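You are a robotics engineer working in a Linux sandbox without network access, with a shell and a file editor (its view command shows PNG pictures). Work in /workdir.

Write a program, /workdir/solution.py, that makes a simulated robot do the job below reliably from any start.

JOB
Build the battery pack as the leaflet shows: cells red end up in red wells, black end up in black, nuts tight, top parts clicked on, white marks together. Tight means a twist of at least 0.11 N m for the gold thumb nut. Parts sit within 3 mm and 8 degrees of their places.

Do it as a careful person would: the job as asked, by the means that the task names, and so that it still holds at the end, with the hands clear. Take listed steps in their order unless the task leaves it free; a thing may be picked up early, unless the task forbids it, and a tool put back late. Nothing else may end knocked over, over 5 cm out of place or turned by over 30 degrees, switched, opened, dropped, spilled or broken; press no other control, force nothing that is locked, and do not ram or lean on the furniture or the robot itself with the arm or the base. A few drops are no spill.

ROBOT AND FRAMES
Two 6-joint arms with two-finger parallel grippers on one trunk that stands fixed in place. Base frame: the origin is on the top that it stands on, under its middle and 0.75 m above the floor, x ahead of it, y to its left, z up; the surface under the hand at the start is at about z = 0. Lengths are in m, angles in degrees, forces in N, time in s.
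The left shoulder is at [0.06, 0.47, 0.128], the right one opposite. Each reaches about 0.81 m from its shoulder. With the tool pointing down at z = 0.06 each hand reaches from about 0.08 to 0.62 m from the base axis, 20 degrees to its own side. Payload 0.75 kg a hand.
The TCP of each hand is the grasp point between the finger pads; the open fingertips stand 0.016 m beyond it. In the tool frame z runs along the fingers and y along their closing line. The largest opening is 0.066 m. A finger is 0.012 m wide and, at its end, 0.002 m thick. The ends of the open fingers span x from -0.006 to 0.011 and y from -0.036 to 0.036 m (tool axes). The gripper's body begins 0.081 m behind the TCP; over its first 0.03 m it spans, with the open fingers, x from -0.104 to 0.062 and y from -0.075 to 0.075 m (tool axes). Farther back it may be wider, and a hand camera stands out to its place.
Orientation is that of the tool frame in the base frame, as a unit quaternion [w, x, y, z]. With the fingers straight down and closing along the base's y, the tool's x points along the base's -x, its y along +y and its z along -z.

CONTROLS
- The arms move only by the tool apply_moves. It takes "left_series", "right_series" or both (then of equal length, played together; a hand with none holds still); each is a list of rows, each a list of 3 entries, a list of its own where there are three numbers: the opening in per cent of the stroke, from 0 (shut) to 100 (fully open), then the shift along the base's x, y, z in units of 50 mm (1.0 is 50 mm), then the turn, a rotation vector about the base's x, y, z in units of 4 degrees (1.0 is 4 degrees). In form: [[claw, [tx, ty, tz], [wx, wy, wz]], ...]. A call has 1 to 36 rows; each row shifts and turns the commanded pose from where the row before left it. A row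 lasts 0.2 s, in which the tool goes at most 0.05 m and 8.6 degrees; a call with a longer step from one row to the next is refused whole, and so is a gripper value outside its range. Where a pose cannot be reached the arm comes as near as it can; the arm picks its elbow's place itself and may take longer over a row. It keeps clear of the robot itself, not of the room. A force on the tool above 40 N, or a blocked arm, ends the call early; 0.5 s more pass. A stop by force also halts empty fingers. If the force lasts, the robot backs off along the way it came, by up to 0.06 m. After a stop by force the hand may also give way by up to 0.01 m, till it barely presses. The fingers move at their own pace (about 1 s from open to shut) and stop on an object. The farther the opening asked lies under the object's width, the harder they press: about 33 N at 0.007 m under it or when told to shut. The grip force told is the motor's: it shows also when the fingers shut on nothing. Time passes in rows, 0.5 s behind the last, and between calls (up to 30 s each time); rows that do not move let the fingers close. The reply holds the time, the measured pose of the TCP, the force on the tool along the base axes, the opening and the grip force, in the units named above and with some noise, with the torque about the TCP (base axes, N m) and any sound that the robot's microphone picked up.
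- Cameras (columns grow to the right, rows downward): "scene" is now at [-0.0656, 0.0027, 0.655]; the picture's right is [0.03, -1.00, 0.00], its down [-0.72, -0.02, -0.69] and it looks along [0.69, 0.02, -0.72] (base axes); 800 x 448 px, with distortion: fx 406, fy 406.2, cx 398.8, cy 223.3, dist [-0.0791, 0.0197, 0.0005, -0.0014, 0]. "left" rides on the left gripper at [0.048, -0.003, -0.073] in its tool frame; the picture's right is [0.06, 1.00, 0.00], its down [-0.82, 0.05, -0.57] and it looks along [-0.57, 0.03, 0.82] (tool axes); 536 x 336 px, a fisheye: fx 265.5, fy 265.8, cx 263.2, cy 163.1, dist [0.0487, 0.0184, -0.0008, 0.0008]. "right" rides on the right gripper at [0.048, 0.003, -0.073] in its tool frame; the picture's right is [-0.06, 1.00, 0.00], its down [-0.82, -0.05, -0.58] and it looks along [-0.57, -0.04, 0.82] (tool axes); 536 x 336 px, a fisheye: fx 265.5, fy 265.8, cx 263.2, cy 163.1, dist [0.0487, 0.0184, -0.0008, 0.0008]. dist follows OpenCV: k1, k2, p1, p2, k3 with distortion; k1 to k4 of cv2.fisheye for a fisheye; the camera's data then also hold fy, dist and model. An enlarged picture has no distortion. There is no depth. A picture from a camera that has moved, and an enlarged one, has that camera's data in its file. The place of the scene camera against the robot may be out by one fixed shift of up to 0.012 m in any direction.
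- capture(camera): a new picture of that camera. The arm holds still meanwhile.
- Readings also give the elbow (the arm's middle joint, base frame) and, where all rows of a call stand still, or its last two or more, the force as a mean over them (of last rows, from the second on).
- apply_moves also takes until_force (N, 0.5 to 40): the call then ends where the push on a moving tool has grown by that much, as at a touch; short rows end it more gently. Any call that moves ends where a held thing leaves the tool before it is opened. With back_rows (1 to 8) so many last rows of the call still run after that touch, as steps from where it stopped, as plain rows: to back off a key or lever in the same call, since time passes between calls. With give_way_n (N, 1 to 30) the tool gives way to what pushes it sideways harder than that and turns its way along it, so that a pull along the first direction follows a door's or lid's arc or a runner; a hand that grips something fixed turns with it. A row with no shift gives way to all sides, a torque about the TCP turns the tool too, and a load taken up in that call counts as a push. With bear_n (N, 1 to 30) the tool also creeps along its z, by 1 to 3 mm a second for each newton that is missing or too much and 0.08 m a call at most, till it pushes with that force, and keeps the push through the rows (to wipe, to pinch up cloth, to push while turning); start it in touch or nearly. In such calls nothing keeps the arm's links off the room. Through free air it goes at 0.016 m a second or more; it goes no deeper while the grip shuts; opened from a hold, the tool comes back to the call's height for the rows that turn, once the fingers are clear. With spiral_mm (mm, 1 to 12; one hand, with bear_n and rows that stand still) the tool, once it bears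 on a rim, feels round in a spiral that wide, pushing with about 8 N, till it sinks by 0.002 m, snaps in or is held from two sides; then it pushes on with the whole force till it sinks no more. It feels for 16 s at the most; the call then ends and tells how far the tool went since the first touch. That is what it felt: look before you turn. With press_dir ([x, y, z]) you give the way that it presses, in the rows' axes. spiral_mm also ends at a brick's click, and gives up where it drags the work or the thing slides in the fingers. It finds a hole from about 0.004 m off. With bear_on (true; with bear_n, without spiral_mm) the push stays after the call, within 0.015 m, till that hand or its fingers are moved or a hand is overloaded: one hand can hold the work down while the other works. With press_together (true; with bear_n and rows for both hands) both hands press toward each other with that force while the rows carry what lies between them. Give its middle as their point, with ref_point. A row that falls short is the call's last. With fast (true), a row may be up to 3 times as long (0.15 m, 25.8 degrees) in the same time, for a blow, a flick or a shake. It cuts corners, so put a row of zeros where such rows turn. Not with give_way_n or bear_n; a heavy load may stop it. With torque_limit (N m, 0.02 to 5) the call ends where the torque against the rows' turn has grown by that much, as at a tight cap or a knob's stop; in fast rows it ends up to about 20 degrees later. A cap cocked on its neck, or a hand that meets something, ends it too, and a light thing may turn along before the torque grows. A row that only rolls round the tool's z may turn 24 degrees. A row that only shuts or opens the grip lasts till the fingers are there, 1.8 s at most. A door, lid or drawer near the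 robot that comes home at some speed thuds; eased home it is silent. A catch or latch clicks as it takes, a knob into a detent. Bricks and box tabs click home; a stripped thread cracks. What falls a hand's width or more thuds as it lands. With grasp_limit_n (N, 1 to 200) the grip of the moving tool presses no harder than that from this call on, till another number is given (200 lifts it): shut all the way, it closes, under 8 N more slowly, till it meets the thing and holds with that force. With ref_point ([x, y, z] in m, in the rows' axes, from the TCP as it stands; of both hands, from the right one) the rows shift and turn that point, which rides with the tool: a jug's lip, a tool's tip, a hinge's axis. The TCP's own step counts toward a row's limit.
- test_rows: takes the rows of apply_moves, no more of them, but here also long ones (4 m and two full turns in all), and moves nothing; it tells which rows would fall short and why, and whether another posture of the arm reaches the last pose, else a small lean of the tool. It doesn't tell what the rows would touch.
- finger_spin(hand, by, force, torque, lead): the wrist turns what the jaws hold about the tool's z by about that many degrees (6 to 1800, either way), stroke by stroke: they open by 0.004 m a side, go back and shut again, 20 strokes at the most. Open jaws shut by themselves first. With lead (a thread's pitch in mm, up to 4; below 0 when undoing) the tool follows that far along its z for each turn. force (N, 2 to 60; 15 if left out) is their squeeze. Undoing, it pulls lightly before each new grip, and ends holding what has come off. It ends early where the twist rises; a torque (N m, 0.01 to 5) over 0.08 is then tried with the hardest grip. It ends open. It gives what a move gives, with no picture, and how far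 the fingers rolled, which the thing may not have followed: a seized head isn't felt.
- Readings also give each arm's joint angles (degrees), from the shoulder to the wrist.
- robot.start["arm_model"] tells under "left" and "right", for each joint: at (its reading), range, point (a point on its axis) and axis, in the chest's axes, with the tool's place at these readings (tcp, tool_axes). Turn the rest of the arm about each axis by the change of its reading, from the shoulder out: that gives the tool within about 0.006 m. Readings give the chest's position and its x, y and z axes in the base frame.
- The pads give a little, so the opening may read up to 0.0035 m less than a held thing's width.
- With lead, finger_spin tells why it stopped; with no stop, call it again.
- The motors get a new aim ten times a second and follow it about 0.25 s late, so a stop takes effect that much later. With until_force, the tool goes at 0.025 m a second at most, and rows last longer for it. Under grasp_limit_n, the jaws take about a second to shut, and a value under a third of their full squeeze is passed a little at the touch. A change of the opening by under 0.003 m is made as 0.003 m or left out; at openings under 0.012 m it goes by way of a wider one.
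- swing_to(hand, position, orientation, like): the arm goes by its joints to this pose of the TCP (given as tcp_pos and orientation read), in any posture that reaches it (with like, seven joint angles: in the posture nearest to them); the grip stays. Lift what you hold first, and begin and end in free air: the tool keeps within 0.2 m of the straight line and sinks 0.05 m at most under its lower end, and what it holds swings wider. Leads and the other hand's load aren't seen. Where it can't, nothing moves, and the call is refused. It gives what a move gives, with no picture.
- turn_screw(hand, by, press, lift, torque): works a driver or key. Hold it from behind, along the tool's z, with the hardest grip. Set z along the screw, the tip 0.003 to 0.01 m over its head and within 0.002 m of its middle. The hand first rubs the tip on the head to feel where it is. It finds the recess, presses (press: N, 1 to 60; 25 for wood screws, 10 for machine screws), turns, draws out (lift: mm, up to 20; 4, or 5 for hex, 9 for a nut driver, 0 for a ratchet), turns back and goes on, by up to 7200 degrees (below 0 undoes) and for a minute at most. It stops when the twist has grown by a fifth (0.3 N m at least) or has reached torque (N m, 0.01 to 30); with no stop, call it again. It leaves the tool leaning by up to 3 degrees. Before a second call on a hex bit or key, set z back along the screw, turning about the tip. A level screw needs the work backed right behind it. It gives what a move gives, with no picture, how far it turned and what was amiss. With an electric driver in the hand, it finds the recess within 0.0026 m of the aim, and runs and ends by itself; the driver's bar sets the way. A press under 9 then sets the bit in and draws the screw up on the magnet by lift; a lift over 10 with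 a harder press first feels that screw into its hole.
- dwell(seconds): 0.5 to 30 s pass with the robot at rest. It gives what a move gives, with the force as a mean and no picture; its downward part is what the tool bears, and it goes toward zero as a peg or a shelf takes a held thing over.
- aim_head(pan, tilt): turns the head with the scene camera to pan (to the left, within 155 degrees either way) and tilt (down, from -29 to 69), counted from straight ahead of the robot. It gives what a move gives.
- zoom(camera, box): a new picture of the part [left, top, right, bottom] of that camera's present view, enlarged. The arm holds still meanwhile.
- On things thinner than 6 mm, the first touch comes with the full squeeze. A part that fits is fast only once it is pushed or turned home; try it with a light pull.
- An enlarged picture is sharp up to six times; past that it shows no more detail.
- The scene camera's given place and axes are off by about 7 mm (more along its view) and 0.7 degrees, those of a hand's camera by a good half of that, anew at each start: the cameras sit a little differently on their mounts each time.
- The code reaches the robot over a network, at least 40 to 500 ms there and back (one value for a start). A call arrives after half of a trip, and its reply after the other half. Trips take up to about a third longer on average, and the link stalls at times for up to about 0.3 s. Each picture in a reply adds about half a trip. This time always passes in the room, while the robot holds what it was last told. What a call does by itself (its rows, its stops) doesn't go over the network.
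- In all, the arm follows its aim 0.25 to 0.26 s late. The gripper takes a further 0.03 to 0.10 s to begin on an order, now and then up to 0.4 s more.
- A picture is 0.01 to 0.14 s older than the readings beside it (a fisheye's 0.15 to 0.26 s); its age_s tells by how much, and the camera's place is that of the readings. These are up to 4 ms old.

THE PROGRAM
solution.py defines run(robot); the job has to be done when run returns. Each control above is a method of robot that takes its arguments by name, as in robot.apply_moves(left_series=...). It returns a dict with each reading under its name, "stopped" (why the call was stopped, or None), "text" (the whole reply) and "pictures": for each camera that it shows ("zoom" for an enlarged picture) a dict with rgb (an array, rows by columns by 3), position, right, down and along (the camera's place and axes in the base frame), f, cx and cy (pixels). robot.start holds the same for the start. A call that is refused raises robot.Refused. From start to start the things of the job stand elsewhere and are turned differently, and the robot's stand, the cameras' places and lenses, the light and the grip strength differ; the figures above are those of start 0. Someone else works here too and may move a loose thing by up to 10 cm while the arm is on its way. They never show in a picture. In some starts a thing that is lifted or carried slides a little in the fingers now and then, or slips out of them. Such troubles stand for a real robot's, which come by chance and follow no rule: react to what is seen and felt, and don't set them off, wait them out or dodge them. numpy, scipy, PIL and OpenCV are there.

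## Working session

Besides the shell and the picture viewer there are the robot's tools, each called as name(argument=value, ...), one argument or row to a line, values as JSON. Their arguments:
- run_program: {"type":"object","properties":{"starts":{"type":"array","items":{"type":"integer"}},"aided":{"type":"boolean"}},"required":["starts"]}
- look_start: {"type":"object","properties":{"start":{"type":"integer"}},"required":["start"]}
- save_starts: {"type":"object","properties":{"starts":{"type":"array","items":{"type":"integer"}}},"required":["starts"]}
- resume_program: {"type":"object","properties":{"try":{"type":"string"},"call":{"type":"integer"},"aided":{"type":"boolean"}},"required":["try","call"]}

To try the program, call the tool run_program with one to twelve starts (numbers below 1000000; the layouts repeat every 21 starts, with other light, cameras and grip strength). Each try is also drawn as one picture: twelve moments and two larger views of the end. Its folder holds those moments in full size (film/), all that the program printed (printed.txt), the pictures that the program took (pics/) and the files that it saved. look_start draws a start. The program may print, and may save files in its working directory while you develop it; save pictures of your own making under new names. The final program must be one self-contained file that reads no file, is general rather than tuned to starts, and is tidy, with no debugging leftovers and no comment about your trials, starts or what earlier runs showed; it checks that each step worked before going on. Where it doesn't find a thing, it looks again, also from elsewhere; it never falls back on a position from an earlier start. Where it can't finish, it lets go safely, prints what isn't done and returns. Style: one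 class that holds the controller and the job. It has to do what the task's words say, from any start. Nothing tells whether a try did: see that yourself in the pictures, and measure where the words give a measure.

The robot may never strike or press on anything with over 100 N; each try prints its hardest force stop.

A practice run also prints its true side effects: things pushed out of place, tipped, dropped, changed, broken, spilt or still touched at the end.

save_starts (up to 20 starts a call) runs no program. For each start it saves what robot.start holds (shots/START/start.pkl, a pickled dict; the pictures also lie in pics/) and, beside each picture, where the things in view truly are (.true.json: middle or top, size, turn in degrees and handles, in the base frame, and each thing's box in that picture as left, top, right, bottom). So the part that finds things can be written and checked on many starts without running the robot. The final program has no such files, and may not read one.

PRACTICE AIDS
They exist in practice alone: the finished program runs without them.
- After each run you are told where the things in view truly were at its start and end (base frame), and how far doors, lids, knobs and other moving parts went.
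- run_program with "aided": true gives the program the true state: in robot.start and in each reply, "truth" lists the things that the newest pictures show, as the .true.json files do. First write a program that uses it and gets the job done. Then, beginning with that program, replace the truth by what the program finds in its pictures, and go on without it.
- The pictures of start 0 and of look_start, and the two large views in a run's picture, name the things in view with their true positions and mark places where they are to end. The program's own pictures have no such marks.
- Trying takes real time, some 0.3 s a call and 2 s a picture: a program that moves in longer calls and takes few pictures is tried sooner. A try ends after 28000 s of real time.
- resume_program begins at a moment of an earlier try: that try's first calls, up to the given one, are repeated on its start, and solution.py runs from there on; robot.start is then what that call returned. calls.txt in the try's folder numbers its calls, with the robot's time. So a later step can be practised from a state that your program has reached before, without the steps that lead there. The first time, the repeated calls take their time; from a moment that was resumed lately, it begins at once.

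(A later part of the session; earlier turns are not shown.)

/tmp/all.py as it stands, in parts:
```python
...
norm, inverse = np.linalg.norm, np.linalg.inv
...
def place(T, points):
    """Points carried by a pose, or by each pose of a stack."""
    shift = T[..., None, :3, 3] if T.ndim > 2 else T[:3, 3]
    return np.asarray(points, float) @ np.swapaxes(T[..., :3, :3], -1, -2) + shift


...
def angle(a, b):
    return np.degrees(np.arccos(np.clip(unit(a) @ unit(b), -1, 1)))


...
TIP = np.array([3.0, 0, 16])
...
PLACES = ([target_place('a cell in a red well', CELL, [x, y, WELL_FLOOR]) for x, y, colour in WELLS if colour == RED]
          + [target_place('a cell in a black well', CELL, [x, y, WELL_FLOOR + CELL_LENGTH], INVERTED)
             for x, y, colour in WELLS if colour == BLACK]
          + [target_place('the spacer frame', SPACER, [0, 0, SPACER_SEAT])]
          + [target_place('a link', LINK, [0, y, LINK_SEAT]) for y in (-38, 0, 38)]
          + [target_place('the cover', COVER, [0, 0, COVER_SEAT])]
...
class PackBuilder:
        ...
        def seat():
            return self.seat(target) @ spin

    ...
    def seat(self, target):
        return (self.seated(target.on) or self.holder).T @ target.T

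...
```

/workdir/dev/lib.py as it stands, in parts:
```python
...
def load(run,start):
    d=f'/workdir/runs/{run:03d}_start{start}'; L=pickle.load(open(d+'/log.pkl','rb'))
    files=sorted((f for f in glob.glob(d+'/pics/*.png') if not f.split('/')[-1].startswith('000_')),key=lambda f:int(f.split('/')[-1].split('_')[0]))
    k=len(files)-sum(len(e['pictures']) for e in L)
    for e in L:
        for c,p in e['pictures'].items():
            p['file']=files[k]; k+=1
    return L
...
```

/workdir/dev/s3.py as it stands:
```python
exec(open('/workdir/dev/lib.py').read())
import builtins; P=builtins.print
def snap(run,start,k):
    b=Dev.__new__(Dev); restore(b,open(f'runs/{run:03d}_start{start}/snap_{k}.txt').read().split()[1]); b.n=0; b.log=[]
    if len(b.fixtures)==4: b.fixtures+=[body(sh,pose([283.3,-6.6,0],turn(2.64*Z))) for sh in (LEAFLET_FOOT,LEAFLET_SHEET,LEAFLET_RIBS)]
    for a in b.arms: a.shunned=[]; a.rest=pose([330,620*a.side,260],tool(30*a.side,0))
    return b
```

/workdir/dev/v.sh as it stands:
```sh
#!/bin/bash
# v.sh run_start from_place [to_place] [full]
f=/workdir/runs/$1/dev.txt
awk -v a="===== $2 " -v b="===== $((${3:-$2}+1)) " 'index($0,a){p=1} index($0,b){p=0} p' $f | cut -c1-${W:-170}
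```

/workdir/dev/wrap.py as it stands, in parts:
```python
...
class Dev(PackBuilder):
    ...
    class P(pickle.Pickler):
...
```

View /workdir/runs/029_start30/film.png

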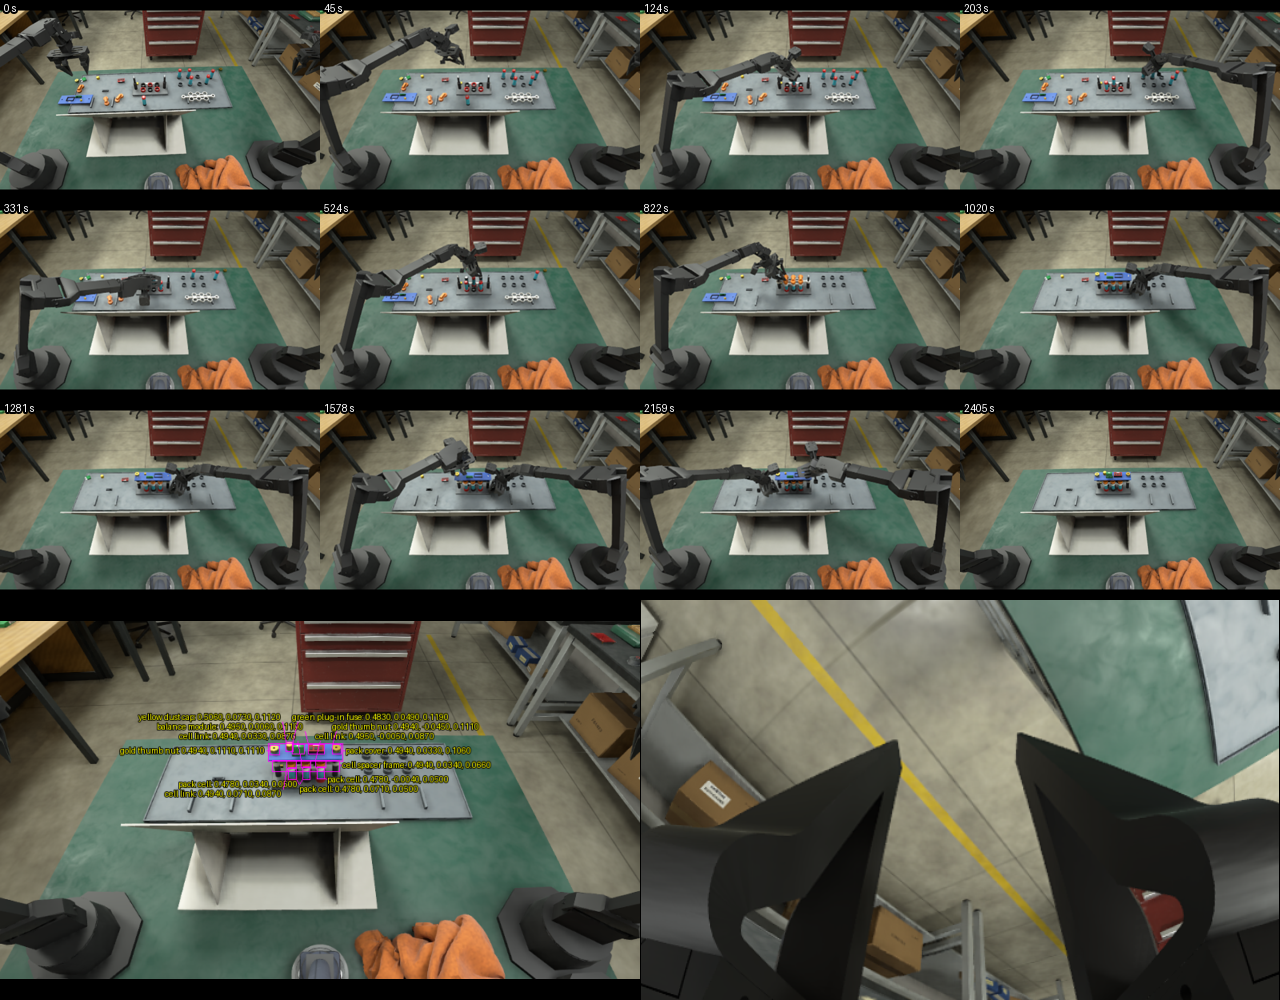

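```bash
cd /workdir && W=175 dev/v.sh 029_start40 13 | grep -v "tiles" | head -150
```

```text
1447 ===== 13 the balance module cpu 243
1450 plan 9.8 [('left', 30, 25, [-32, 44, 66, 4, 100, 8]), ('left', 30, 25, [-39, 44, 47, -24, 70, -126])]
1454   look l [ 0.    0.4   0.03  0.03 -0.07 -0.  ] module 0.88 [-1.39, 0.61, 0.33, -0.43, -0.07, -0.21] H [ 0.81 70.  ] [-0.38 -0.36  0.05]
1459   look l [ 0.01 -0.12 -0.05  0.02 -0.01 -0.  ] module 0.85 [-0.01, -0.02, -0.03, -0.52, 0.47, 0.06] H [ 0.82 71.  ] [-0.14 -0.02 -0.08]
1471   look l [ 0.08 -0.26  0.27  0.02 -0.01 -0.04] module 0.84 [0.95, -0.05, -0.41, 1.21, 0.04, 0.23] H [  0.79 483.  ] [0.27 0.23 0.09]
1477   look l [-0.31 -0.27  0.2  -0.04 -0.06 -0.05] module 0.77 [-0.04, -0.02, -0.0, 0.1, -0.26, 0.06] H [  0.72 551.  ] [-0.27  0.02  0.05]
1477     looked [ 0.64 -0.16 14.6 ] [ 0.09  0.45 -0.62] F [-17.6, 13.8, -4.4] open 23.8
1481     feel [-0.18  0.64  5.56] [ 0.71  1.14 -0.79] F [-13.4, 9.7, -0.2] open 23.8
1482     feel [ 0.99 -0.66  3.03] [ 0.71  1.62 -0.25] F [5.9, -2.9, 5.9] open 23.8
1484   look l [ 0.11  0.04  0.04  0.01  0.   -0.01] module 0.74 [-0.02, 0.07, 0.02, -0.32, 0.04, -0.22] H [  0.7 548. ] [-0.02 -0.01 -0.  ]
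1484     looked [ 0.31 -0.32  2.4 ] [ 0.58  2.11 -0.32] F [5.9, -2.9, 5.9] open 23.8
1486     bear [ 0.21  0.06  1.81 -0.36 -0.24 -0.05] [9.26, -8.26, 9.3]
1487     bear [ 0.22 -1.24  1.71 -0.34 -0.22  0.03] [-0.99, -1.35, 10.67]
1488     bear [ 1.04  1.09  1.82 -0.44 -0.4  -0.69] [18.15, -13.99, 12.5]
1489     bear [-0.56  1.    1.68 -0.08  0.39  0.47] [-9.61, 6.89, 11.58]
1490     bear [-1.48  1.2   1.6  -0.27  0.13 -0.24] [2.54, -4.48, 14.92]
1491     bear [-1.34 -0.18  1.41 -0.01  0.23 -0.17] [-3.63, 0.67, 20.26]
1492     bear [-0.43  2.14  1.53 -0.08 -0.28 -0.88] [17.46, -13.88, 21.49]
1493     bear [-2.21  2.16  1.38  0.25  1.08  0.55] [-14.04, 9.35, 18.76]
1494     bear [-1.66  1.33  1.29 -0.11  0.29 -0.27] [4.15, -6.64, 23.5]
1495 STOPPED stopped in row 4 (left hand): the force on the tool passed its limit at 40 N (the readings are from after the stop); the commanded pose is now the measured one
1495     bear [0. 0. 0. 0. 0. 0.] None
1496     bear [-3.57  2.62  2.37  0.48 -0.34 -1.44] [17.8, -16.02, 19.21]
1497     bear [-3.8   2.91  1.4   0.58  0.7   0.39] [-7.4, 2.18, 17.22]
1499     pushed [-0.49 -0.25  6.86] [-0.02 -0.61 -0.15] F [1.9, -0.2, -4.7] open 23.8
1501   look l [-0.23 -0.2  -0.37 -0.03 -0.03  0.05] module 0.69 [0.08, -0.04, 0.08, 0.25, 0.19, 0.12] H [  0.69 577.  ] [-2.77  1.27 -0.3 ]
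1501     looked [ 1.87 -1.51  6.6 ] [-0.17 -0.96  0.21] F [1.9, -0.2, -4.7] open 23.8
1507   look l [ 0.09 -0.11  0.53  0.02 -0.    0.02] module 0.75 [0.04, 0.02, -0.04, -0.2, 0.16, -0.07] H [  0.7 578. ] [-0.1  -0.04 -0.02]
1507     looked [-1.27  0.19 13.05] [-0.36  0.07 -0.05] F [19.8, -16.2, 2.2] open 23.8
1511     feel [ 1.37 -0.51  5.87] [-0.75 -0.55  0.28] F [19.0, -15.6, 2.1] open 23.8
1512     feel [0.81 0.04 3.56] [-0.65 -0.45  0.32] F [21.3, -16.4, 1.1] open 23.8
1513     feel [ 0.37 -0.15  3.88] [-0.91 -0.51 -0.25] F [20.0, -16.7, 1.3] open 23.8
1514     feel [ 0.4  -0.22  3.82] [-1.09 -0.41  0.13] F [22.0, -15.9, 2.0] open 23.8
1515     feel [ 0.52 -0.05  4.13] [-1.17 -0.48  0.15] F [5.7, -4.2, -3.1] open 23.8
1516     feel [ 0.49 -0.02  4.61] [-1.09 -0.45 -0.02] F [5.6, -3.8, -3.8] open 23.8
1517     feel [0.4  0.08 4.91] [-1.09 -0.45 -0.02] F [16.0, -12.9, -0.1] open 23.8
1518     feel [ 0.45 -0.01  3.42] [-1.09 -0.56  0.17] F [20.1, -16.2, 0.3] open 23.8
1519     feel [ 0.37 -0.01  3.62] [-1.09 -0.8  -0.1 ] F [11.9, -10.5, -1.2] open 23.8
1521   look l [-0.07  0.14 -0.26  0.02 -0.03  0.  ] module 0.74 [-0.02, -0.01, 0.17, -0.04, 0.38, 0.07] H [  0.68 536.  ] [-0.06  0.06 -0.  ]
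1521     looked [-0.38  0.35  3.12] [-1.42 -0.81 -0.21] F [11.9, -10.5, -1.2] open 23.8
1523     bear [-1.3   0.89  4.03 -0.26  0.04 -0.17] [-1.85, 1.46, 9.59]
1524     bear [-1.14 -0.22  3.8  -0.6   0.18 -0.3 ] [-2.84, 0.41, 8.85]
1525     bear [-0.09  2.01  3.93 -0.42 -0.24 -0.95] [17.51, -12.57, 11.35]
1526     bear [-1.91  1.41  3.69 -0.26  0.55  0.21] [-9.27, 6.44, 8.95]
1527     bear [-3.02  0.82  3.93 -0.26 -0.12 -0.81] [5.95, -7.07, 13.77]
1528     bear [-1.9  -0.08  3.61 -0.26  0.08 -0.69] [1.11, -3.78, 16.99]
1529     bear [-1.95  1.96  4.06 -0.08 -0.38 -1.49] [17.11, -14.09, 18.98]
1530     bear [-2.79  2.15  3.21 -0.    0.74  0.58] [-9.36, 4.52, 15.86]
1531 STOPPED stopped in row 5 (left hand): the force on the tool passed its limit at 40 N (the readings are from after the stop); the commanded pose is now the measured one
1531     bear [0. 0. 0. 0. 0. 0.] None
1532     bear [-2.37  0.25  3.24 -0.01  0.11 -0.28] [17.43, -16.43, 24.45]
1533     bear [-4.13  3.32  3.38  0.25 -0.07 -1.66] [16.07, -13.23, 22.04]
1534     bear [-5.22  3.13  3.15  0.59  0.85  0.05] [-12.14, 6.99, 18.72]
1536     pushed [-0.21 -1.09 10.3 ] [-0.33 -0.78 -0.43] F [-0.3, 0.2, -4.8] open 23.8
1538   look l [-0.28 -0.35  0.3  -0.05 -0.01 -0.01] module 0.76 [0.48, -0.08, -0.4, 0.46, 0.31, 0.28] H [  0.66 559.  ] [-3.57  1.87 -0.69]
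1538     looked [ 3.19 -3.21 11.47] [-0.74 -1.46  0.41] F [-0.3, 0.2, -4.8] open 23.8
1544   look l [ 0.11  0.07 -0.1   0.04 -0.05 -0.01] module 0.73 [-0.02, 0.0, 0.08, -0.06, 0.09, -0.08] H [  0.66 553.  ] [-0.59  0.02 -0.22]
1544     looked [-1.01  1.26  9.92] [0.1  0.11 0.59] F [1.9, -2.8, -5.1] open 23.8
1548     feel [0.58 0.21 5.2 ] [-0.5  -0.48  0.07] F [18.2, -14.3, 2.7] open 23.8
1549     feel [0.9  0.18 5.42] [-0.57 -0.56  0.09] F [14.6, -12.8, 1.8] open 23.8
1550     feel [0.83 0.11 3.21] [-0.5  -0.6   0.25] F [17.3, -13.9, 2.0] open 23.8
1552   look l [-0.16 -0.04  0.09  0.02 -0.    0.02] module 0.75 [-0.05, 0.09, 0.05, -0.35, -0.1, -0.26] H [  0.7 531. ] [-0.07  0.02 -0.04]
1552     looked [-0.16  0.47  2.92] [-0.37 -0.18  0.18] F [17.3, -13.9, 2.0] open 23.8
1554     bear [-0.01  0.02  1.28 -0.52 -0.3  -0.16] [7.98, -7.39, 11.95]
1555     bear [-0.2  -1.18  1.27 -0.54 -0.08  0.04] [0.7, -2.7, 7.15]
1556     bear [-0.18  1.45  1.4  -0.54 -0.4  -0.89] [18.63, -13.81, 10.49]
1557     bear [-2.03  1.4   1.26  0.09  0.8   0.26] [-11.96, 8.59, 8.44]
1558     bear [-1.69  0.66  1.27 -0.44 -0.1  -0.38] [13.82, -12.3, 16.21]
1559     bear [-1.58 -0.43  1.06 -0.44  0.06 -0.42] [-2.11, -1.18, 15.33]
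1560     bear [-1.24  1.9   1.49 -0.37 -0.3  -1.17] [18.27, -14.92, 17.88]
1561     bear [-2.86  2.02  1.04 -0.18  0.79  0.5 ] [-6.38, 2.72, 17.16]
1562     bear [-2.24  1.31  0.96 -0.21  0.3  -0.47] [12.8, -13.05, 23.8]
1563 STOPPED stopped in row 4 (left hand): the force on the tool passed its limit at 40 N (the readings are from after the stop); the commanded pose is now the measured one
1563     bear [0. 0. 0. 0. 0. 0.] None
1564     bear [-3.12  2.28  1.8   0.56 -0.44 -1.36] [19.2, -16.5, 20.0]
1565     bear [-3.58  2.58  1.12  0.41  0.63  0.21] [-8.06, 2.6, 17.62]
1567     pushed [-0.43 -0.25  5.71] [-0.21 -0.48 -0.25] F [2.5, -1.4, -4.8] open 23.8
1569   look l [ 0.34 -0.16 -0.35 -0.04 -0.01 -0.  ] module 0.68 [0.21, -0.15, -0.09, 0.68, 0.42, 0.07] H [  0.71 559.  ] [-1.78  0.77 -0.11]
1569     looked [ 1.63 -1.23  5.64] [-0.6  -1.23  0.15] F [2.5, -1.4, -4.8] open 23.8
1575   look l [-0.3   0.05  0.31 -0.01  0.02 -0.04] module 0.73 [0.05, -0.03, -0.09, 0.07, 0.01, 0.08] H [  0.73 552.  ] [-0.33  0.    0.01]
1575     looked [-0.61 -0.8  13.67] [ 0.33  0.13 -0.42] F [3.6, -3.0, 3.9] open 23.8
1579     feel [-0.03 -0.62  5.61] [ 0.84  0.58 -0.71] F [-14.7, 11.6, -1.0] open 23.8
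1580     feel [-0.06 -0.62  5.61] [ 0.84  0.78 -0.59] F [-3.5, 3.6, 2.2] open 23.8
1581     feel [0.19 0.37 4.84] [1.34 0.95 0.12] F [-14.2, 9.8, -3.3] open 23.8
1582     feel [0.18 0.2  4.62] [1.42 1.03 0.1 ] F [-16.0, 12.7, -3.6] open 23.8
1583     feel [0.23 0.14 4.61] [1.52 0.97 0.2 ] F [-17.0, 13.3, -3.9] open 23.8
1584     feel [ 0.66 -0.3   4.73] [ 1.42  0.64 -0.13] F [0.5, 0.9, 3.9] open 23.8
1585     feel [ 0.41 -0.07  3.67] [1.75 1.01 0.03] F [-16.6, 13.2, -4.2] open 23.8
1586     feel [ 0.51 -0.17  3.67] [1.76 1.01 0.04] F [3.8, -2.6, 3.4] open 23.8
1587     feel [0.26 0.01 3.28] [1.68 1.09 0.01] F [-13.9, 11.3, -3.3] open 23.8
1589   look l [ 0.15  0.12 -0.15  0.03  0.03  0.  ] module 0.72 [-0.03, 0.0, 0.06, -0.06, 0.05, -0.04] H [  0.69 540.  ] [-0.1   0.03 -0.04]
1589     looked [-0.28  0.35  2.71] [ 1.88  1.18 -0.07] F [-13.9, 11.3, -3.3] open 23.8
1591     bear [-0.86  0.8   1.48  0.06 -0.   -0.46] [0.45, -2.55, 5.62]
1592     bear [-0.87 -0.6   1.18  0.06 -0.16 -0.43] [11.6, -9.68, 17.05]
1593     bear [ 0.14  1.71  1.39 -0.1  -0.47 -1.36] [13.61, -10.7, 11.55]
1594     bear [-1.72  1.55  1.27  0.51  0.66  0.23] [-10.61, 7.46, 10.81]
1595     bear [-1.06  0.81  1.19  0.16 -0.26 -0.49] [6.55, -8.02, 15.63]
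1596     bear [-1.04 -0.48  1.09  0.24 -0.02 -0.54] [-0.14, -2.31, 18.82]
1597     bear [-0.21  1.94  1.21  0.24 -0.34 -1.47] [18.62, -15.35, 19.95]
1598     bear [-2.09  1.87  1.09  0.74  0.77  0.37] [-8.54, 4.61, 18.88]
1599     bear [-1.32  1.14  0.99  0.39  0.09 -0.73] [14.95, -14.87, 27.56]
1600 STOPPED stopped in row 4 (left hand): the force on the tool passed its limit at 40 N (the readings are from after the stop); the commanded pose is now the measured one
1600     bear [0. 0. 0. 0. 0. 0.] None
1601     bear [-2.11  2.37  2.03  0.31 -0.46 -1.61] [15.22, -14.31, 17.99]
1602     bear [-2.77  2.57  1.27  0.22  0.55  0.07] [-7.79, 2.53, 16.64]
1604     pushed [ 1.51 -1.47  9.3 ] [-0.69 -0.94  0.14] F [-1.0, 0.3, -5.9] open 23.8
1606   look l [ 0.15 -0.41 -0.18 -0.01 -0.03  0.01] module 0.74 [0.15, -0.0, 0.01, 0.14, 0.29, -0.23] H [  0.71 565.  ] [-2.24  1.29 -0.27]
1606     looked [ 3.53 -3.15  8.9 ] [-0.91 -0.94  0.61] F [-1.0, 0.3, -5.9] open 23.8
1612   look l [-0.39  0.15 -0.13 -0.    0.04  0.01] module 0.7 [0.02, -0.11, 0.02, 0.44, 0.15, 0.26] H [  0.69 576.  ] [-0.35  0.01 -0.04]
1612     looked [-1.3   0.18 11.61] [-0.22 -0.66  0.02] F [12.3, -10.9, 0.3] open 23.8
1616     feel [ 0.37 -0.07  4.21] [-0.5  -1.07  0.3 ] F [15.0, -11.1, 2.9] open 23.8
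1617     feel [0.41 0.06 2.51] [-0.43 -1.11  0.46] F [17.8, -13.6, 2.7] open 23.8
1619   look l [ 0.32  0.11  0.18  0.04 -0.    0.01] module 0.72 [0.13, -0.12, -0.1, 0.49, 0.43, 0.39] H [  0.69 524.  ] [ 0.22  0.02 -0.02]
1619     looked [0.04 0.25 2.36] [-0.73 -1.73  0.37] F [17.8, -13.6, 2.7] open 23.8
1621     bear [ 0.56  0.23  2.02 -0.4  -0.15 -0.17] [2.03, -2.72, 11.27]
1622     bear [ 0.45 -0.97  2.03 -0.4  -0.31 -0.13] [9.81, -9.28, 11.63]
1623     bear [ 1.31  1.26  2.15 -0.24 -0.4  -0.78] [18.8, -14.54, 11.49]
1624     bear [-0.62  1.18  2.12 -0.05  0.49  0.77] [-4.59, 2.69, 10.36]
1625     bear [-1.81  1.18  1.86  0.03 -0.04 -0.71] [1.41, -2.85, 13.24]
1626     bear [-1.83 -0.01  1.65 -0.07  0.06 -0.65] [-0.59, -1.98, 18.44]
1627     bear [-0.82  2.29  1.75 -0.25 -0.27 -1.66] [16.13, -13.53, 18.69]
1628     bear [-2.68  2.23  1.74  0.36  0.94  0.24] [-14.04, 9.12, 17.58]
1629 STOPPED stopped in row 5 (left hand): the force on the tool passed its limit at 40 N (the readings are from after the stop); the commanded pose is now the measured one
1629     bear [0. 0. 0. 0. 0. 0.] None
1630     bear [-1.91  0.3   1.57  0.1   0.   -0.88] [13.77, -13.76, 22.74]
1631     bear [-1.86  2.84  1.81  0.35 -0.42 -1.88] [19.67, -16.77, 20.84]
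1632     bear [-3.88  2.86  1.67  0.53  0.72  0.03] [-11.6, 6.55, 18.02]
1634     pushed [ 0.59 -1.51  7.2 ] [-0.48 -0.55 -0.05] F [-0.3, 0.9, -3.9] open 23.8
1636   look l [-0.02 -0.38 -0.26 -0.   -0.   -0.03] module 0.67 [-0.03, 0.18, 0.16, -0.73, -0.19, -0.57] H [  0.71 565.  ] [-2.52  0.26 -0.1 ]
1636     looked [ 2.16 -1.88  6.98] [-0.22  0.24  0.12] F [-0.3, 0.9, -3.9] open 23.8
1642   look l [ 0.09  0.02  0.33 -0.    0.02  0.01] module 0.71 [0.07, -0.15, 0.01, 0.61, 0.48, 0.34] H [  0.72 581.  ] [ 0.15  0.01 -0.02]
1642     looked [-1.04  1.06 11.01] [-0.32 -0.84 -0.08] F [18.0, -13.6, 0.1] open 23.8
1646     feel [ 0.75 -0.57  4.06] [-0.69 -1.25  0.78] F [18.3, -13.6, 1.6] open 23.8
1647     feel [ 0.62 -0.54  4.15] [-0.63 -1.68  0.05] F [16.1, -12.3, 0.0] open 23.8
1648     feel [ 0.52 -0.43  4.35] [-0.63 -1.68  0.05] F [15.0, -11.4, 0.5] open 23.8
1649     feel [0.43 0.23 3.35] [-0.48 -1.99  0.11] F [22.1, -16.8, 1.5] open 23.8
1650     feel [-0.11  0.07  3.34] [-0.38 -2.06  0.21] F [21.2, -18.4, 1.0] open 23.8
1651     feel [-0.28  0.2   3.44] [-0.3  -2.14  0.23] F [9.9, -8.9, -3.5] open 23.8
1652     feel [-0.46  0.2   4.14] [-0.32 -2.12  0.31] F [-1.5, -0.4, -6.4] open 23.8
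1653     feel [0.43 0.06 4.86] [-0.4  -2.36  0.37] F [6.3, -3.9, -1.0] open 23.8
1654     feel [ 1.42 -0.61  5.09] [-0.56 -2.71  0.29] F [16.7, -12.6, 2.9] open 23.8
1656   look l [ 0.15 -0.12 -0.01  0.03  0.02 -0.  ] module 0.74 [-0.03, 0.13, 0.04, -0.54, -0.11, -0.15] H [  0.72 528.  ] [-0.36  0.19 -0.08]
1656     looked [ 1.1  -0.4   4.47] [-0.36 -2.21  0.16] F [16.7, -12.6, 2.9] open 23.8
1658     bear [ 0.64  0.19  2.44 -0.29 -0.04  0.34] [-4.68, 2.13, 8.69]
1659     bear [ 0.62 -1.11  2.34 -0.39 -0.1   0.43] [9.34, -9.35, 12.38]
1660     bear [ 1.06  1.11  2.57 -0.32 -0.46 -0.32] [18.65, -14.83, 11.81]
1661     bear [-0.99  1.05 -0.35  0.12  0.41  0.81] [-9.32, 6.24, 7.7]
1662     bear [-0.71  0.24  1.11 -0.15 -0.16 -0.15] [4.39, -6.47, 12.89]
1663     bear [-0.52 -0.86  0.92 -0.15 -0.32 -0.12] [2.28, -4.99, 16.83]
1664     bear [ 0.12  1.46  1.21 -0.15 -0.48 -1.08] [19.1, -16.06, 18.32]
```

```bash
cd /workdir && W=175 dev/v.sh 029_start40 13 | grep -v "tiles" | awk '$1>1740 || /Trouble/' | grep -v "feel\|look [lr]" | grep -B22 -A8 "snap\|Trouble" | cut -c1-130 | tail -90
```

```text
Trouble: the module does not go into its place.
1752 plan 9.9 [('left', 35, 25, [17, 33, 90, 1, 92, 2]), ('left', 35, 25, [-38, 36, 63, -31, 62, -116])]
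1770     looked [-0.34  0.48 10.25] [0.44 0.67 0.1 ] F [1.9, -1.3, 3.6] open 23.8
1777     looked [-0.    0.07  1.94] [ 0.19  0.71 -0.33] F [-3.2, 2.4, 2.2] open 23.8
1779     bear [ 0.38  0.23  2.   -0.28 -0.03  0.07] [7.64, -7.31, 7.9]
1780     bear [ 0.36 -0.98  2.   -0.43  0.03  0.22] [11.74, -9.24, 16.12]
1781     bear [ 0.26  1.43  2.24 -0.36 -0.52 -0.62] [12.84, -9.99, 9.9]
1782     bear [-0.93  1.48  1.95 -0.41  0.56  0.21] [-7.83, 4.75, 12.2]
1783     bear [-0.53  0.55  1.8  -0.35  0.   -0.12] [10.41, -9.94, 17.73]
--
2013     bear [-1.03  1.18  1.49  0.16  0.84  0.92] [-10.77, 6.55, 18.67]
2014     bear [-0.25  0.32  1.42 -0.07  0.01 -0.08] [20.27, -17.01, 27.27]
2015     bear [-0.57 -0.58  1.22 -0.16 -0.07 -0.06] [0.01, -3.65, 25.78]
2016     bear [ 0.05  1.82  1.34 -0.16 -0.22 -1.02] [20.86, -16.07, 27.67]
2017     bear [-1.94  1.9   1.31  0.07  0.72  0.78] [-10.42, 4.68, 25.25]
2019     pushed [-1.12  1.29  2.47] [ 0.1  -0.03 -0.16] F [0.4, 1.0, -0.5] open 23.8
2021     looked [-0.3   0.64  2.  ] [0.19 0.2  0.16] F [0.4, 1.0, -0.5] open 23.8
2023     bear [-0.04  0.38  2.15 -0.21 -0.19  0.07] [6.92, -6.2, 7.26]
2024     bear [ 0.15 -0.83  1.95 -0.28 -0.06  0.2 ] [-2.97, 0.37, 9.16]
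2025     bear [ 0.87  1.46  2.08 -0.23 -0.56 -0.48] [9.18, -6.52, 8.57]
2026     bear [-0.7   1.36  1.93  0.16  0.34  0.66] [-8.91, 6.08, 11.02]
2027     bear [-0.02  0.59  1.86 -0.03 -0.18  0.15] [9.96, -9.47, 16.52]
2028     bear [-0.03 -0.61  1.65 -0.12  0.09  0.15] [-1.52, -2.15, 17.43]
2029     bear [ 0.76  1.87  2.16 -0.3  -0.37 -0.71] [15.87, -12.47, 18.08]
2030     bear [-0.7   1.76  1.92  0.1   0.83  0.85] [-8.95, 5.35, 18.42]
2031     bear [-0.13  0.99  1.84 -0.13  0.04 -0.  ] [7.1, -8.96, 23.96]
2032     bear [-0.53 -0.1   1.84 -0.1   0.21  0.03] [-1.09, -4.17, 25.34]
2033 STOPPED stopped in row 5 (left hand): the force on the tool passed its limit at 40 N (the readings are from after the stop); 
2033     bear [0. 0. 0. 0. 0. 0.] [22.48, -17.4, 28.28]
2034     bear [-1.7   2.07  2.14  0.16  0.59  0.92] [-2.33, -1.97, 19.89]
2036     pushed [ 1.9  -1.46  8.79] [-0.58 -0.88  0.06] F [10.1, -6.6, -1.6] open 23.8
2038     looked [ 2.34 -2.68  8.26] [-0.54 -1.31  0.11] F [10.1, -6.6, -1.6] open 23.8
Trouble: the module does not go into its place.
2058 plan 11.5 [('left', 30, 40, [35, 16, 117, -32, 63, 129]), ('left', 30, 40, [-57, 34, 64, 26, 65, -60])]
2078     looked [ 0.69  0.92 14.06] [0.05 0.42 0.12] F [-11.2, 14.4, -3.6] open 38.8
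2092     looked [ 0.28 -0.08  4.02] [ 1.05  1.92 -0.04] F [-4.3, 4.7, -0.7] open 38.8
2094     bear [ 0.72  0.14 -1.37 -0.18  0.04  0.2 ] [14.0, -19.22, 8.37]
2095     bear [-0.38 -0.47  0.81 -0.24 -0.18 -0.07] [13.68, -19.07, 10.11]
2096     bear [ 1.58  1.46  0.38  0.27 -0.09 -0.31] [-1.65, 5.43, 8.19]
2097     bear [-0.29  1.54  1.12  0.08 -0.06  0.67] [7.95, -13.23, 10.98]
2098     bear [ 0.16  0.63  0.78  0.35 -0.07 -0.01] [1.19, 1.45, 17.08]
2099     bear [-1.22 -0.57  1.51  0.2  -0.07  0.06] [13.7, -18.96, 18.79]
2100 SOUND ['heard: snap']
2100     bear [ 0.81  1.26 -0.16  0.48  0.04 -0.62] [-0.79, 5.39, 16.06]
2102     pushed [ 0.02  1.12 -1.02] [ 0.19 -0.02  0.16] F [3.5, -7.6, 0.0] open 38.8
2106   miss [0.19 0.27 0.56] holder [-38.53  28.04  -4.96]
```

```bash
cd /workdir && W=175 dev/v.sh 029_start49 13 | grep "plan\|Trouble\|STOP\|pushed" | cut -c1-150; W=175 dev/v.sh 029_start49 13 | grep -v "feel\|look [lr]\|tiles" | grep -B14 -A4 snap | cut -c1-130; echo; for s in 30 36 37 38 39 40 42 43 47 49 53 56; do echo -n "$s: "; awk '/=====/{p=$3; n=0} /bear/{n++} /snap/{getline; printf "%s(%d):%s ", p, n+1, substr($0, index($0,"] [")+2)} END{print ""}' runs/029_start$s/dev.txt; done
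```

```text
1271 plan 31.3 [('left', 45, 25, [-21, 58, 45, -42, 53, 70]), ('left', 45, 25, [-29, 32, 95, 34, 85, -140]), ('left', 45, 25, [11, 28, 103, -40, 77, -
1295 plan 10.5 [('left', 45, 25, [12, 28, 103, -40, 77, -44]), ('left', 45, 25, [-34, 49, 43, -40, 65, -114])]
1360 STOPPED stopped in row 5 (left hand): the force on the tool passed its limit at 40 N (the readings are from after the stop); the commanded pose i
1365     pushed [ 1.61 -1.59 15.3 ] [-0.82 -1.2  -0.04] F [-0.8, -0.3, -4.1] open 24.0
1397 STOPPED stopped in row 5 (left hand): the force on the tool passed its limit at 40 N (the readings are from after the stop); the commanded pose i
1402     pushed [ 0.46 -1.12 12.93] [-0.46 -1.07 -0.47] F [-10.3, 7.6, -2.9] open 24.0
1434 STOPPED stopped in row 6 (left hand): the force on the tool passed its limit at 40 N (the readings are from after the stop); the commanded pose i
1439     pushed [ 1.67 -2.65 14.83] [-0.92 -0.89  0.38] F [16.5, -11.4, -2.0] open 24.0
1464 STOPPED stopped in row 4 (left hand): the force on the tool passed its limit at 40 N (the readings are from after the stop); the commanded pose i
1467     pushed [ 0.57 -1.41 11.35] [-0.65 -0.73 -0.08] F [-4.7, 3.9, -1.2] open 24.0
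1494 STOPPED stopped in row 4 (left hand): the force on the tool passed its limit at 40 N (the readings are from after the stop); the commanded pose i
1498     pushed [ 0.66 -2.33 12.04] [-0.6  -0.78 -0.6 ] F [2.0, -0.7, -0.2] open 24.0
1527 STOPPED stopped in row 6 (left hand): the force on the tool passed its limit at 40 N (the readings are from after the stop); the commanded pose i
1532     pushed [ 0.1  -1.29  9.34] [-0.23 -0.68 -0.31] F [-7.1, 4.5, -2.4] open 24.0
1556 STOPPED stopped in row 6 (left hand): the force on the tool passed its limit at 40 N (the readings are from after the stop); the commanded pose i
1561     pushed [ 1.24 -2.21 11.9 ] [-0.57 -1.01 -0.11] F [-7.3, 5.1, -1.4] open 24.0
Trouble: the module does not go into its place.
1583 plan 9.6 [('left', 44, 25, [-27, 33, 92, 31, 88, -142]), ('left', 45, 25, [-35, 43, 53, -41, 61, 69])]
1616     pushed [ 0.47  0.52 -0.05] [-0.27  0.46 -0.19] F [-9.7, 8.4, 2.6] open 23.7
1557     bear [-2.85  0.37  1.82  0.05 -0.12 -0.68] [0.78, -4.79, 18.71]
1558     bear [-3.58  3.19  1.78  0.04 -0.8  -1.6 ] [19.52, -14.95, 19.84]
1559     bear [-5.34  3.14  1.96  0.54  1.15 -0.47] [-14.99, 8.27, 19.93]
1561     pushed [ 1.24 -2.21 11.9 ] [-0.57 -1.01 -0.11] F [-7.3, 5.1, -1.4] open 24.0
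1563     looked [ 4.95 -3.23 11.91] [-0.74 -1.37  0.57] F [-7.3, 5.1, -1.4] open 24.0
Trouble: the module does not go into its place.
1583 plan 9.6 [('left', 44, 25, [-27, 33, 92, 31, 88, -142]), ('left', 45, 25, [-35, 43, 53, -41, 61, 69])]
1600     looked [-0.98  0.21 10.86] [0.05 0.73 0.07] F [-5.4, 3.2, 0.7] open 23.7
1607     looked [-0.09  0.25  2.73] [-0.37  0.64 -0.51] F [4.1, -1.6, 3.1] open 23.7
1609     bear [ 0.03  0.61  0.36 -0.38  0.06 -0.05] [7.73, -6.45, 7.05]
1610     bear [ 0.42 -0.6   0.87 -0.46  0.49 -0.09] [-3.71, 1.26, 10.32]
1611     bear [ 1.3   1.56  0.98 -0.45 -0.02 -0.64] [16.15, -10.47, 10.06]
1612     bear [-0.09  1.26  0.73 -0.29  0.39 -0.08] [-8.58, 5.65, 11.48]
1613     bear [-0.42  1.09  1.45 -0.53  0.2  -0.12] [17.17, -13.31, 18.03]
1614 SOUND ['heard: snap']
1614     bear [ 0.54 -0.3   0.31 -0.71  0.16 -0.19] [-3.58, -0.34, 17.49]
1616     pushed [ 0.47  0.52 -0.05] [-0.27  0.46 -0.19] F [-9.7, 8.4, 2.6] open 23.7
1620   miss [0.12 0.58 0.39] holder [-23.36   9.76  -0.26]

30: 13(4):[-10.18, 7.52, 12.01] 14(7):[-7.85, 15.88, 21.08] 15(2):[6.77, -6.18, 12.58] 
36: 13(9):[-7.94, -4.0, 24.72] 14(5):[-9.74, 16.82, 24.31] 15(7):[2.72, -1.67, 22.97] 
37: 13(8):[-5.67, 1.25, 17.6] 14(5):[0.15, -0.58, 19.01] 15(2):[16.7, -15.78, 10.16] 
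38: 13(8):[-8.51, 4.66, 17.83] 14(8):[-1.3, -5.17, 19.01] 15(6):[13.51, -13.7, 17.96] 
39: 13(6):[12.47, -12.62, 24.28] 14(5):[-0.89, 3.3, 21.8] 15(6):[16.71, -16.03, 20.52] 
40: 13(211):[-0.79, 5.39, 16.06] 14(5):[-1.07, 4.25, 17.8] 15(8):[10.87, -11.93, 17.05] 
42: 13(9):[-2.49, 9.57, 25.89] 14(5):[-4.13, 5.69, 25.34] 15(3):[-6.9, 6.94, 9.34] 
43: 13(5):[-1.04, 0.29, 21.26] 14(4):[-10.2, 5.16, 9.06] 15(8):[-8.06, 2.57, 16.23] 
47: 13(6):[3.85, -6.95, 20.85] 14(7):[-2.29, 8.48, 18.1] 15(4):[-12.57, 10.95, 12.22] 
49: 13(90):[-3.58, -0.34, 17.49] 14(5):[-5.51, 10.05, 20.33] 15(5):[17.71, -12.88, 17.42] 
53: 13(6):[11.61, -11.14, 21.08] 14(5):[8.41, -9.22, 17.45] 15(8):[-6.98, 2.76, 15.23] 
56: 13(5):[2.31, 1.0, 14.73] 14(2):[2.81, -7.73, 8.58] 15(5):[11.42, -11.03, 19.07] 
```

```bash
cd /workdir && export OMP_NUM_THREADS=1 OPENBLAS_NUM_THREADS=1 && cat > dev/m1.py <<'P'
# module grips: lowest fingertip corner over the module's foot, from the log (true hand pose after looks) 
exec(open('/workdir/dev/s3.py').read())
import re
for d in sorted(glob.glob('runs/029_start*'))+sorted(glob.glob('runs/025_start*')):
    run=int(d[5:8]); start=int(d.split('start')[1])
    if not glob.glob(d+'/snap_13.txt'): continue
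    b=snap(run,start,13); L=pickle.load(open(d+'/log.pkl','rb')); seat=b.seat(PLACES[13])
    lines=open(d+'/dev.txt').read().split('===== 13')[1].split('===== 14')[0].split('\n')
    out=[]; last=None
    for i,l in enumerate(lines):
        if ' plan ' in l: name=re.findall(r"'(\w+)'",l)[-1]; w=re.findall(r"', \d+, (\d+)",l)[-1]; first=True
        if 'looked' in l: last=l
        if 'bear' in l and first and last:
            first=False; n=int(last.split()[0]); h=float(re.findall(r'[-\d.]+',last.split('[')[1])[2])
            T=[e for e in L[:n+1]][-1]['pre'] and L[n]['pre'][name]; T=L[n-1]['post'][name]['T']
            H=inverse(seat)@T; tip=place(H,TIP); 
            j=i
            while j<len(lines) and 'snap' not in lines[j] and 'pushed' not in lines[j]: j+=1
            out.append(f"{name[0]} w{w} lean {angle(-H[:3,2],Z):.0f} xz {H[2,0]:.2f} tipz {tip[2]-h:.1f} h {h:.1f} {'CLICK' if j<len(lines) and 'snap' in lines[j] else 'no'}")
    P(run,start,' | '.join(out))
P
python3 dev/m1.py
```

```text
29 30 l w25 lean 41 xz 0.66 tipz 9.1 h 2.5 CLICK
29 36 r w25 lean 34 xz -0.56 tipz 8.4 h 2.6 CLICK
29 37 l w25 lean 29 xz -0.48 tipz 8.6 h 2.6 CLICK
29 38 l w25 lean 35 xz -0.58 tipz 9.3 h 1.8 CLICK
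29 39 l w25 lean 29 xz -0.48 tipz 9.2 h 3.1 CLICK
29 40 l w25 lean 31 xz 0.51 tipz 8.2 h 2.4 no | l w25 lean 37 xz 0.60 tipz 9.0 h 1.9 no | l w40 lean 28 xz -0.47 tipz 11.7 h 4.0 CLICK
29 42 l w40 lean 33 xz -0.55 tipz 9.2 h 1.4 CLICK
29 43 r w25 lean 54 xz -0.81 tipz 10.0 h 2.1 CLICK
29 47 l w25 lean 30 xz -0.50 tipz 8.5 h 4.7 CLICK
29 49 l w25 lean 43 xz 0.69 tipz 8.2 h 2.9 no | l w25 lean 49 xz -0.75 tipz 13.5 h 2.7 CLICK
29 53 l w25 lean 43 xz 0.68 tipz 10.6 h 4.6 CLICK
29 56 r w40 lean 23 xz 0.39 tipz 9.4 h 1.8 CLICK
25 23 l w25 lean 20 xz 0.33 tipz 8.1 h 2.0 CLICK
25 25 l w25 lean 35 xz -0.58 tipz 9.5 h 2.5 CLICK
25 27 l w40 lean 40 xz -0.64 tipz 11.0 h 1.4 CLICK
25 31 l w25 lean 35 xz 0.57 tipz 8.7 h 2.9 CLICK
25 34 r w25 lean 35 xz -0.57 tipz 9.6 h 3.2 CLICK
```

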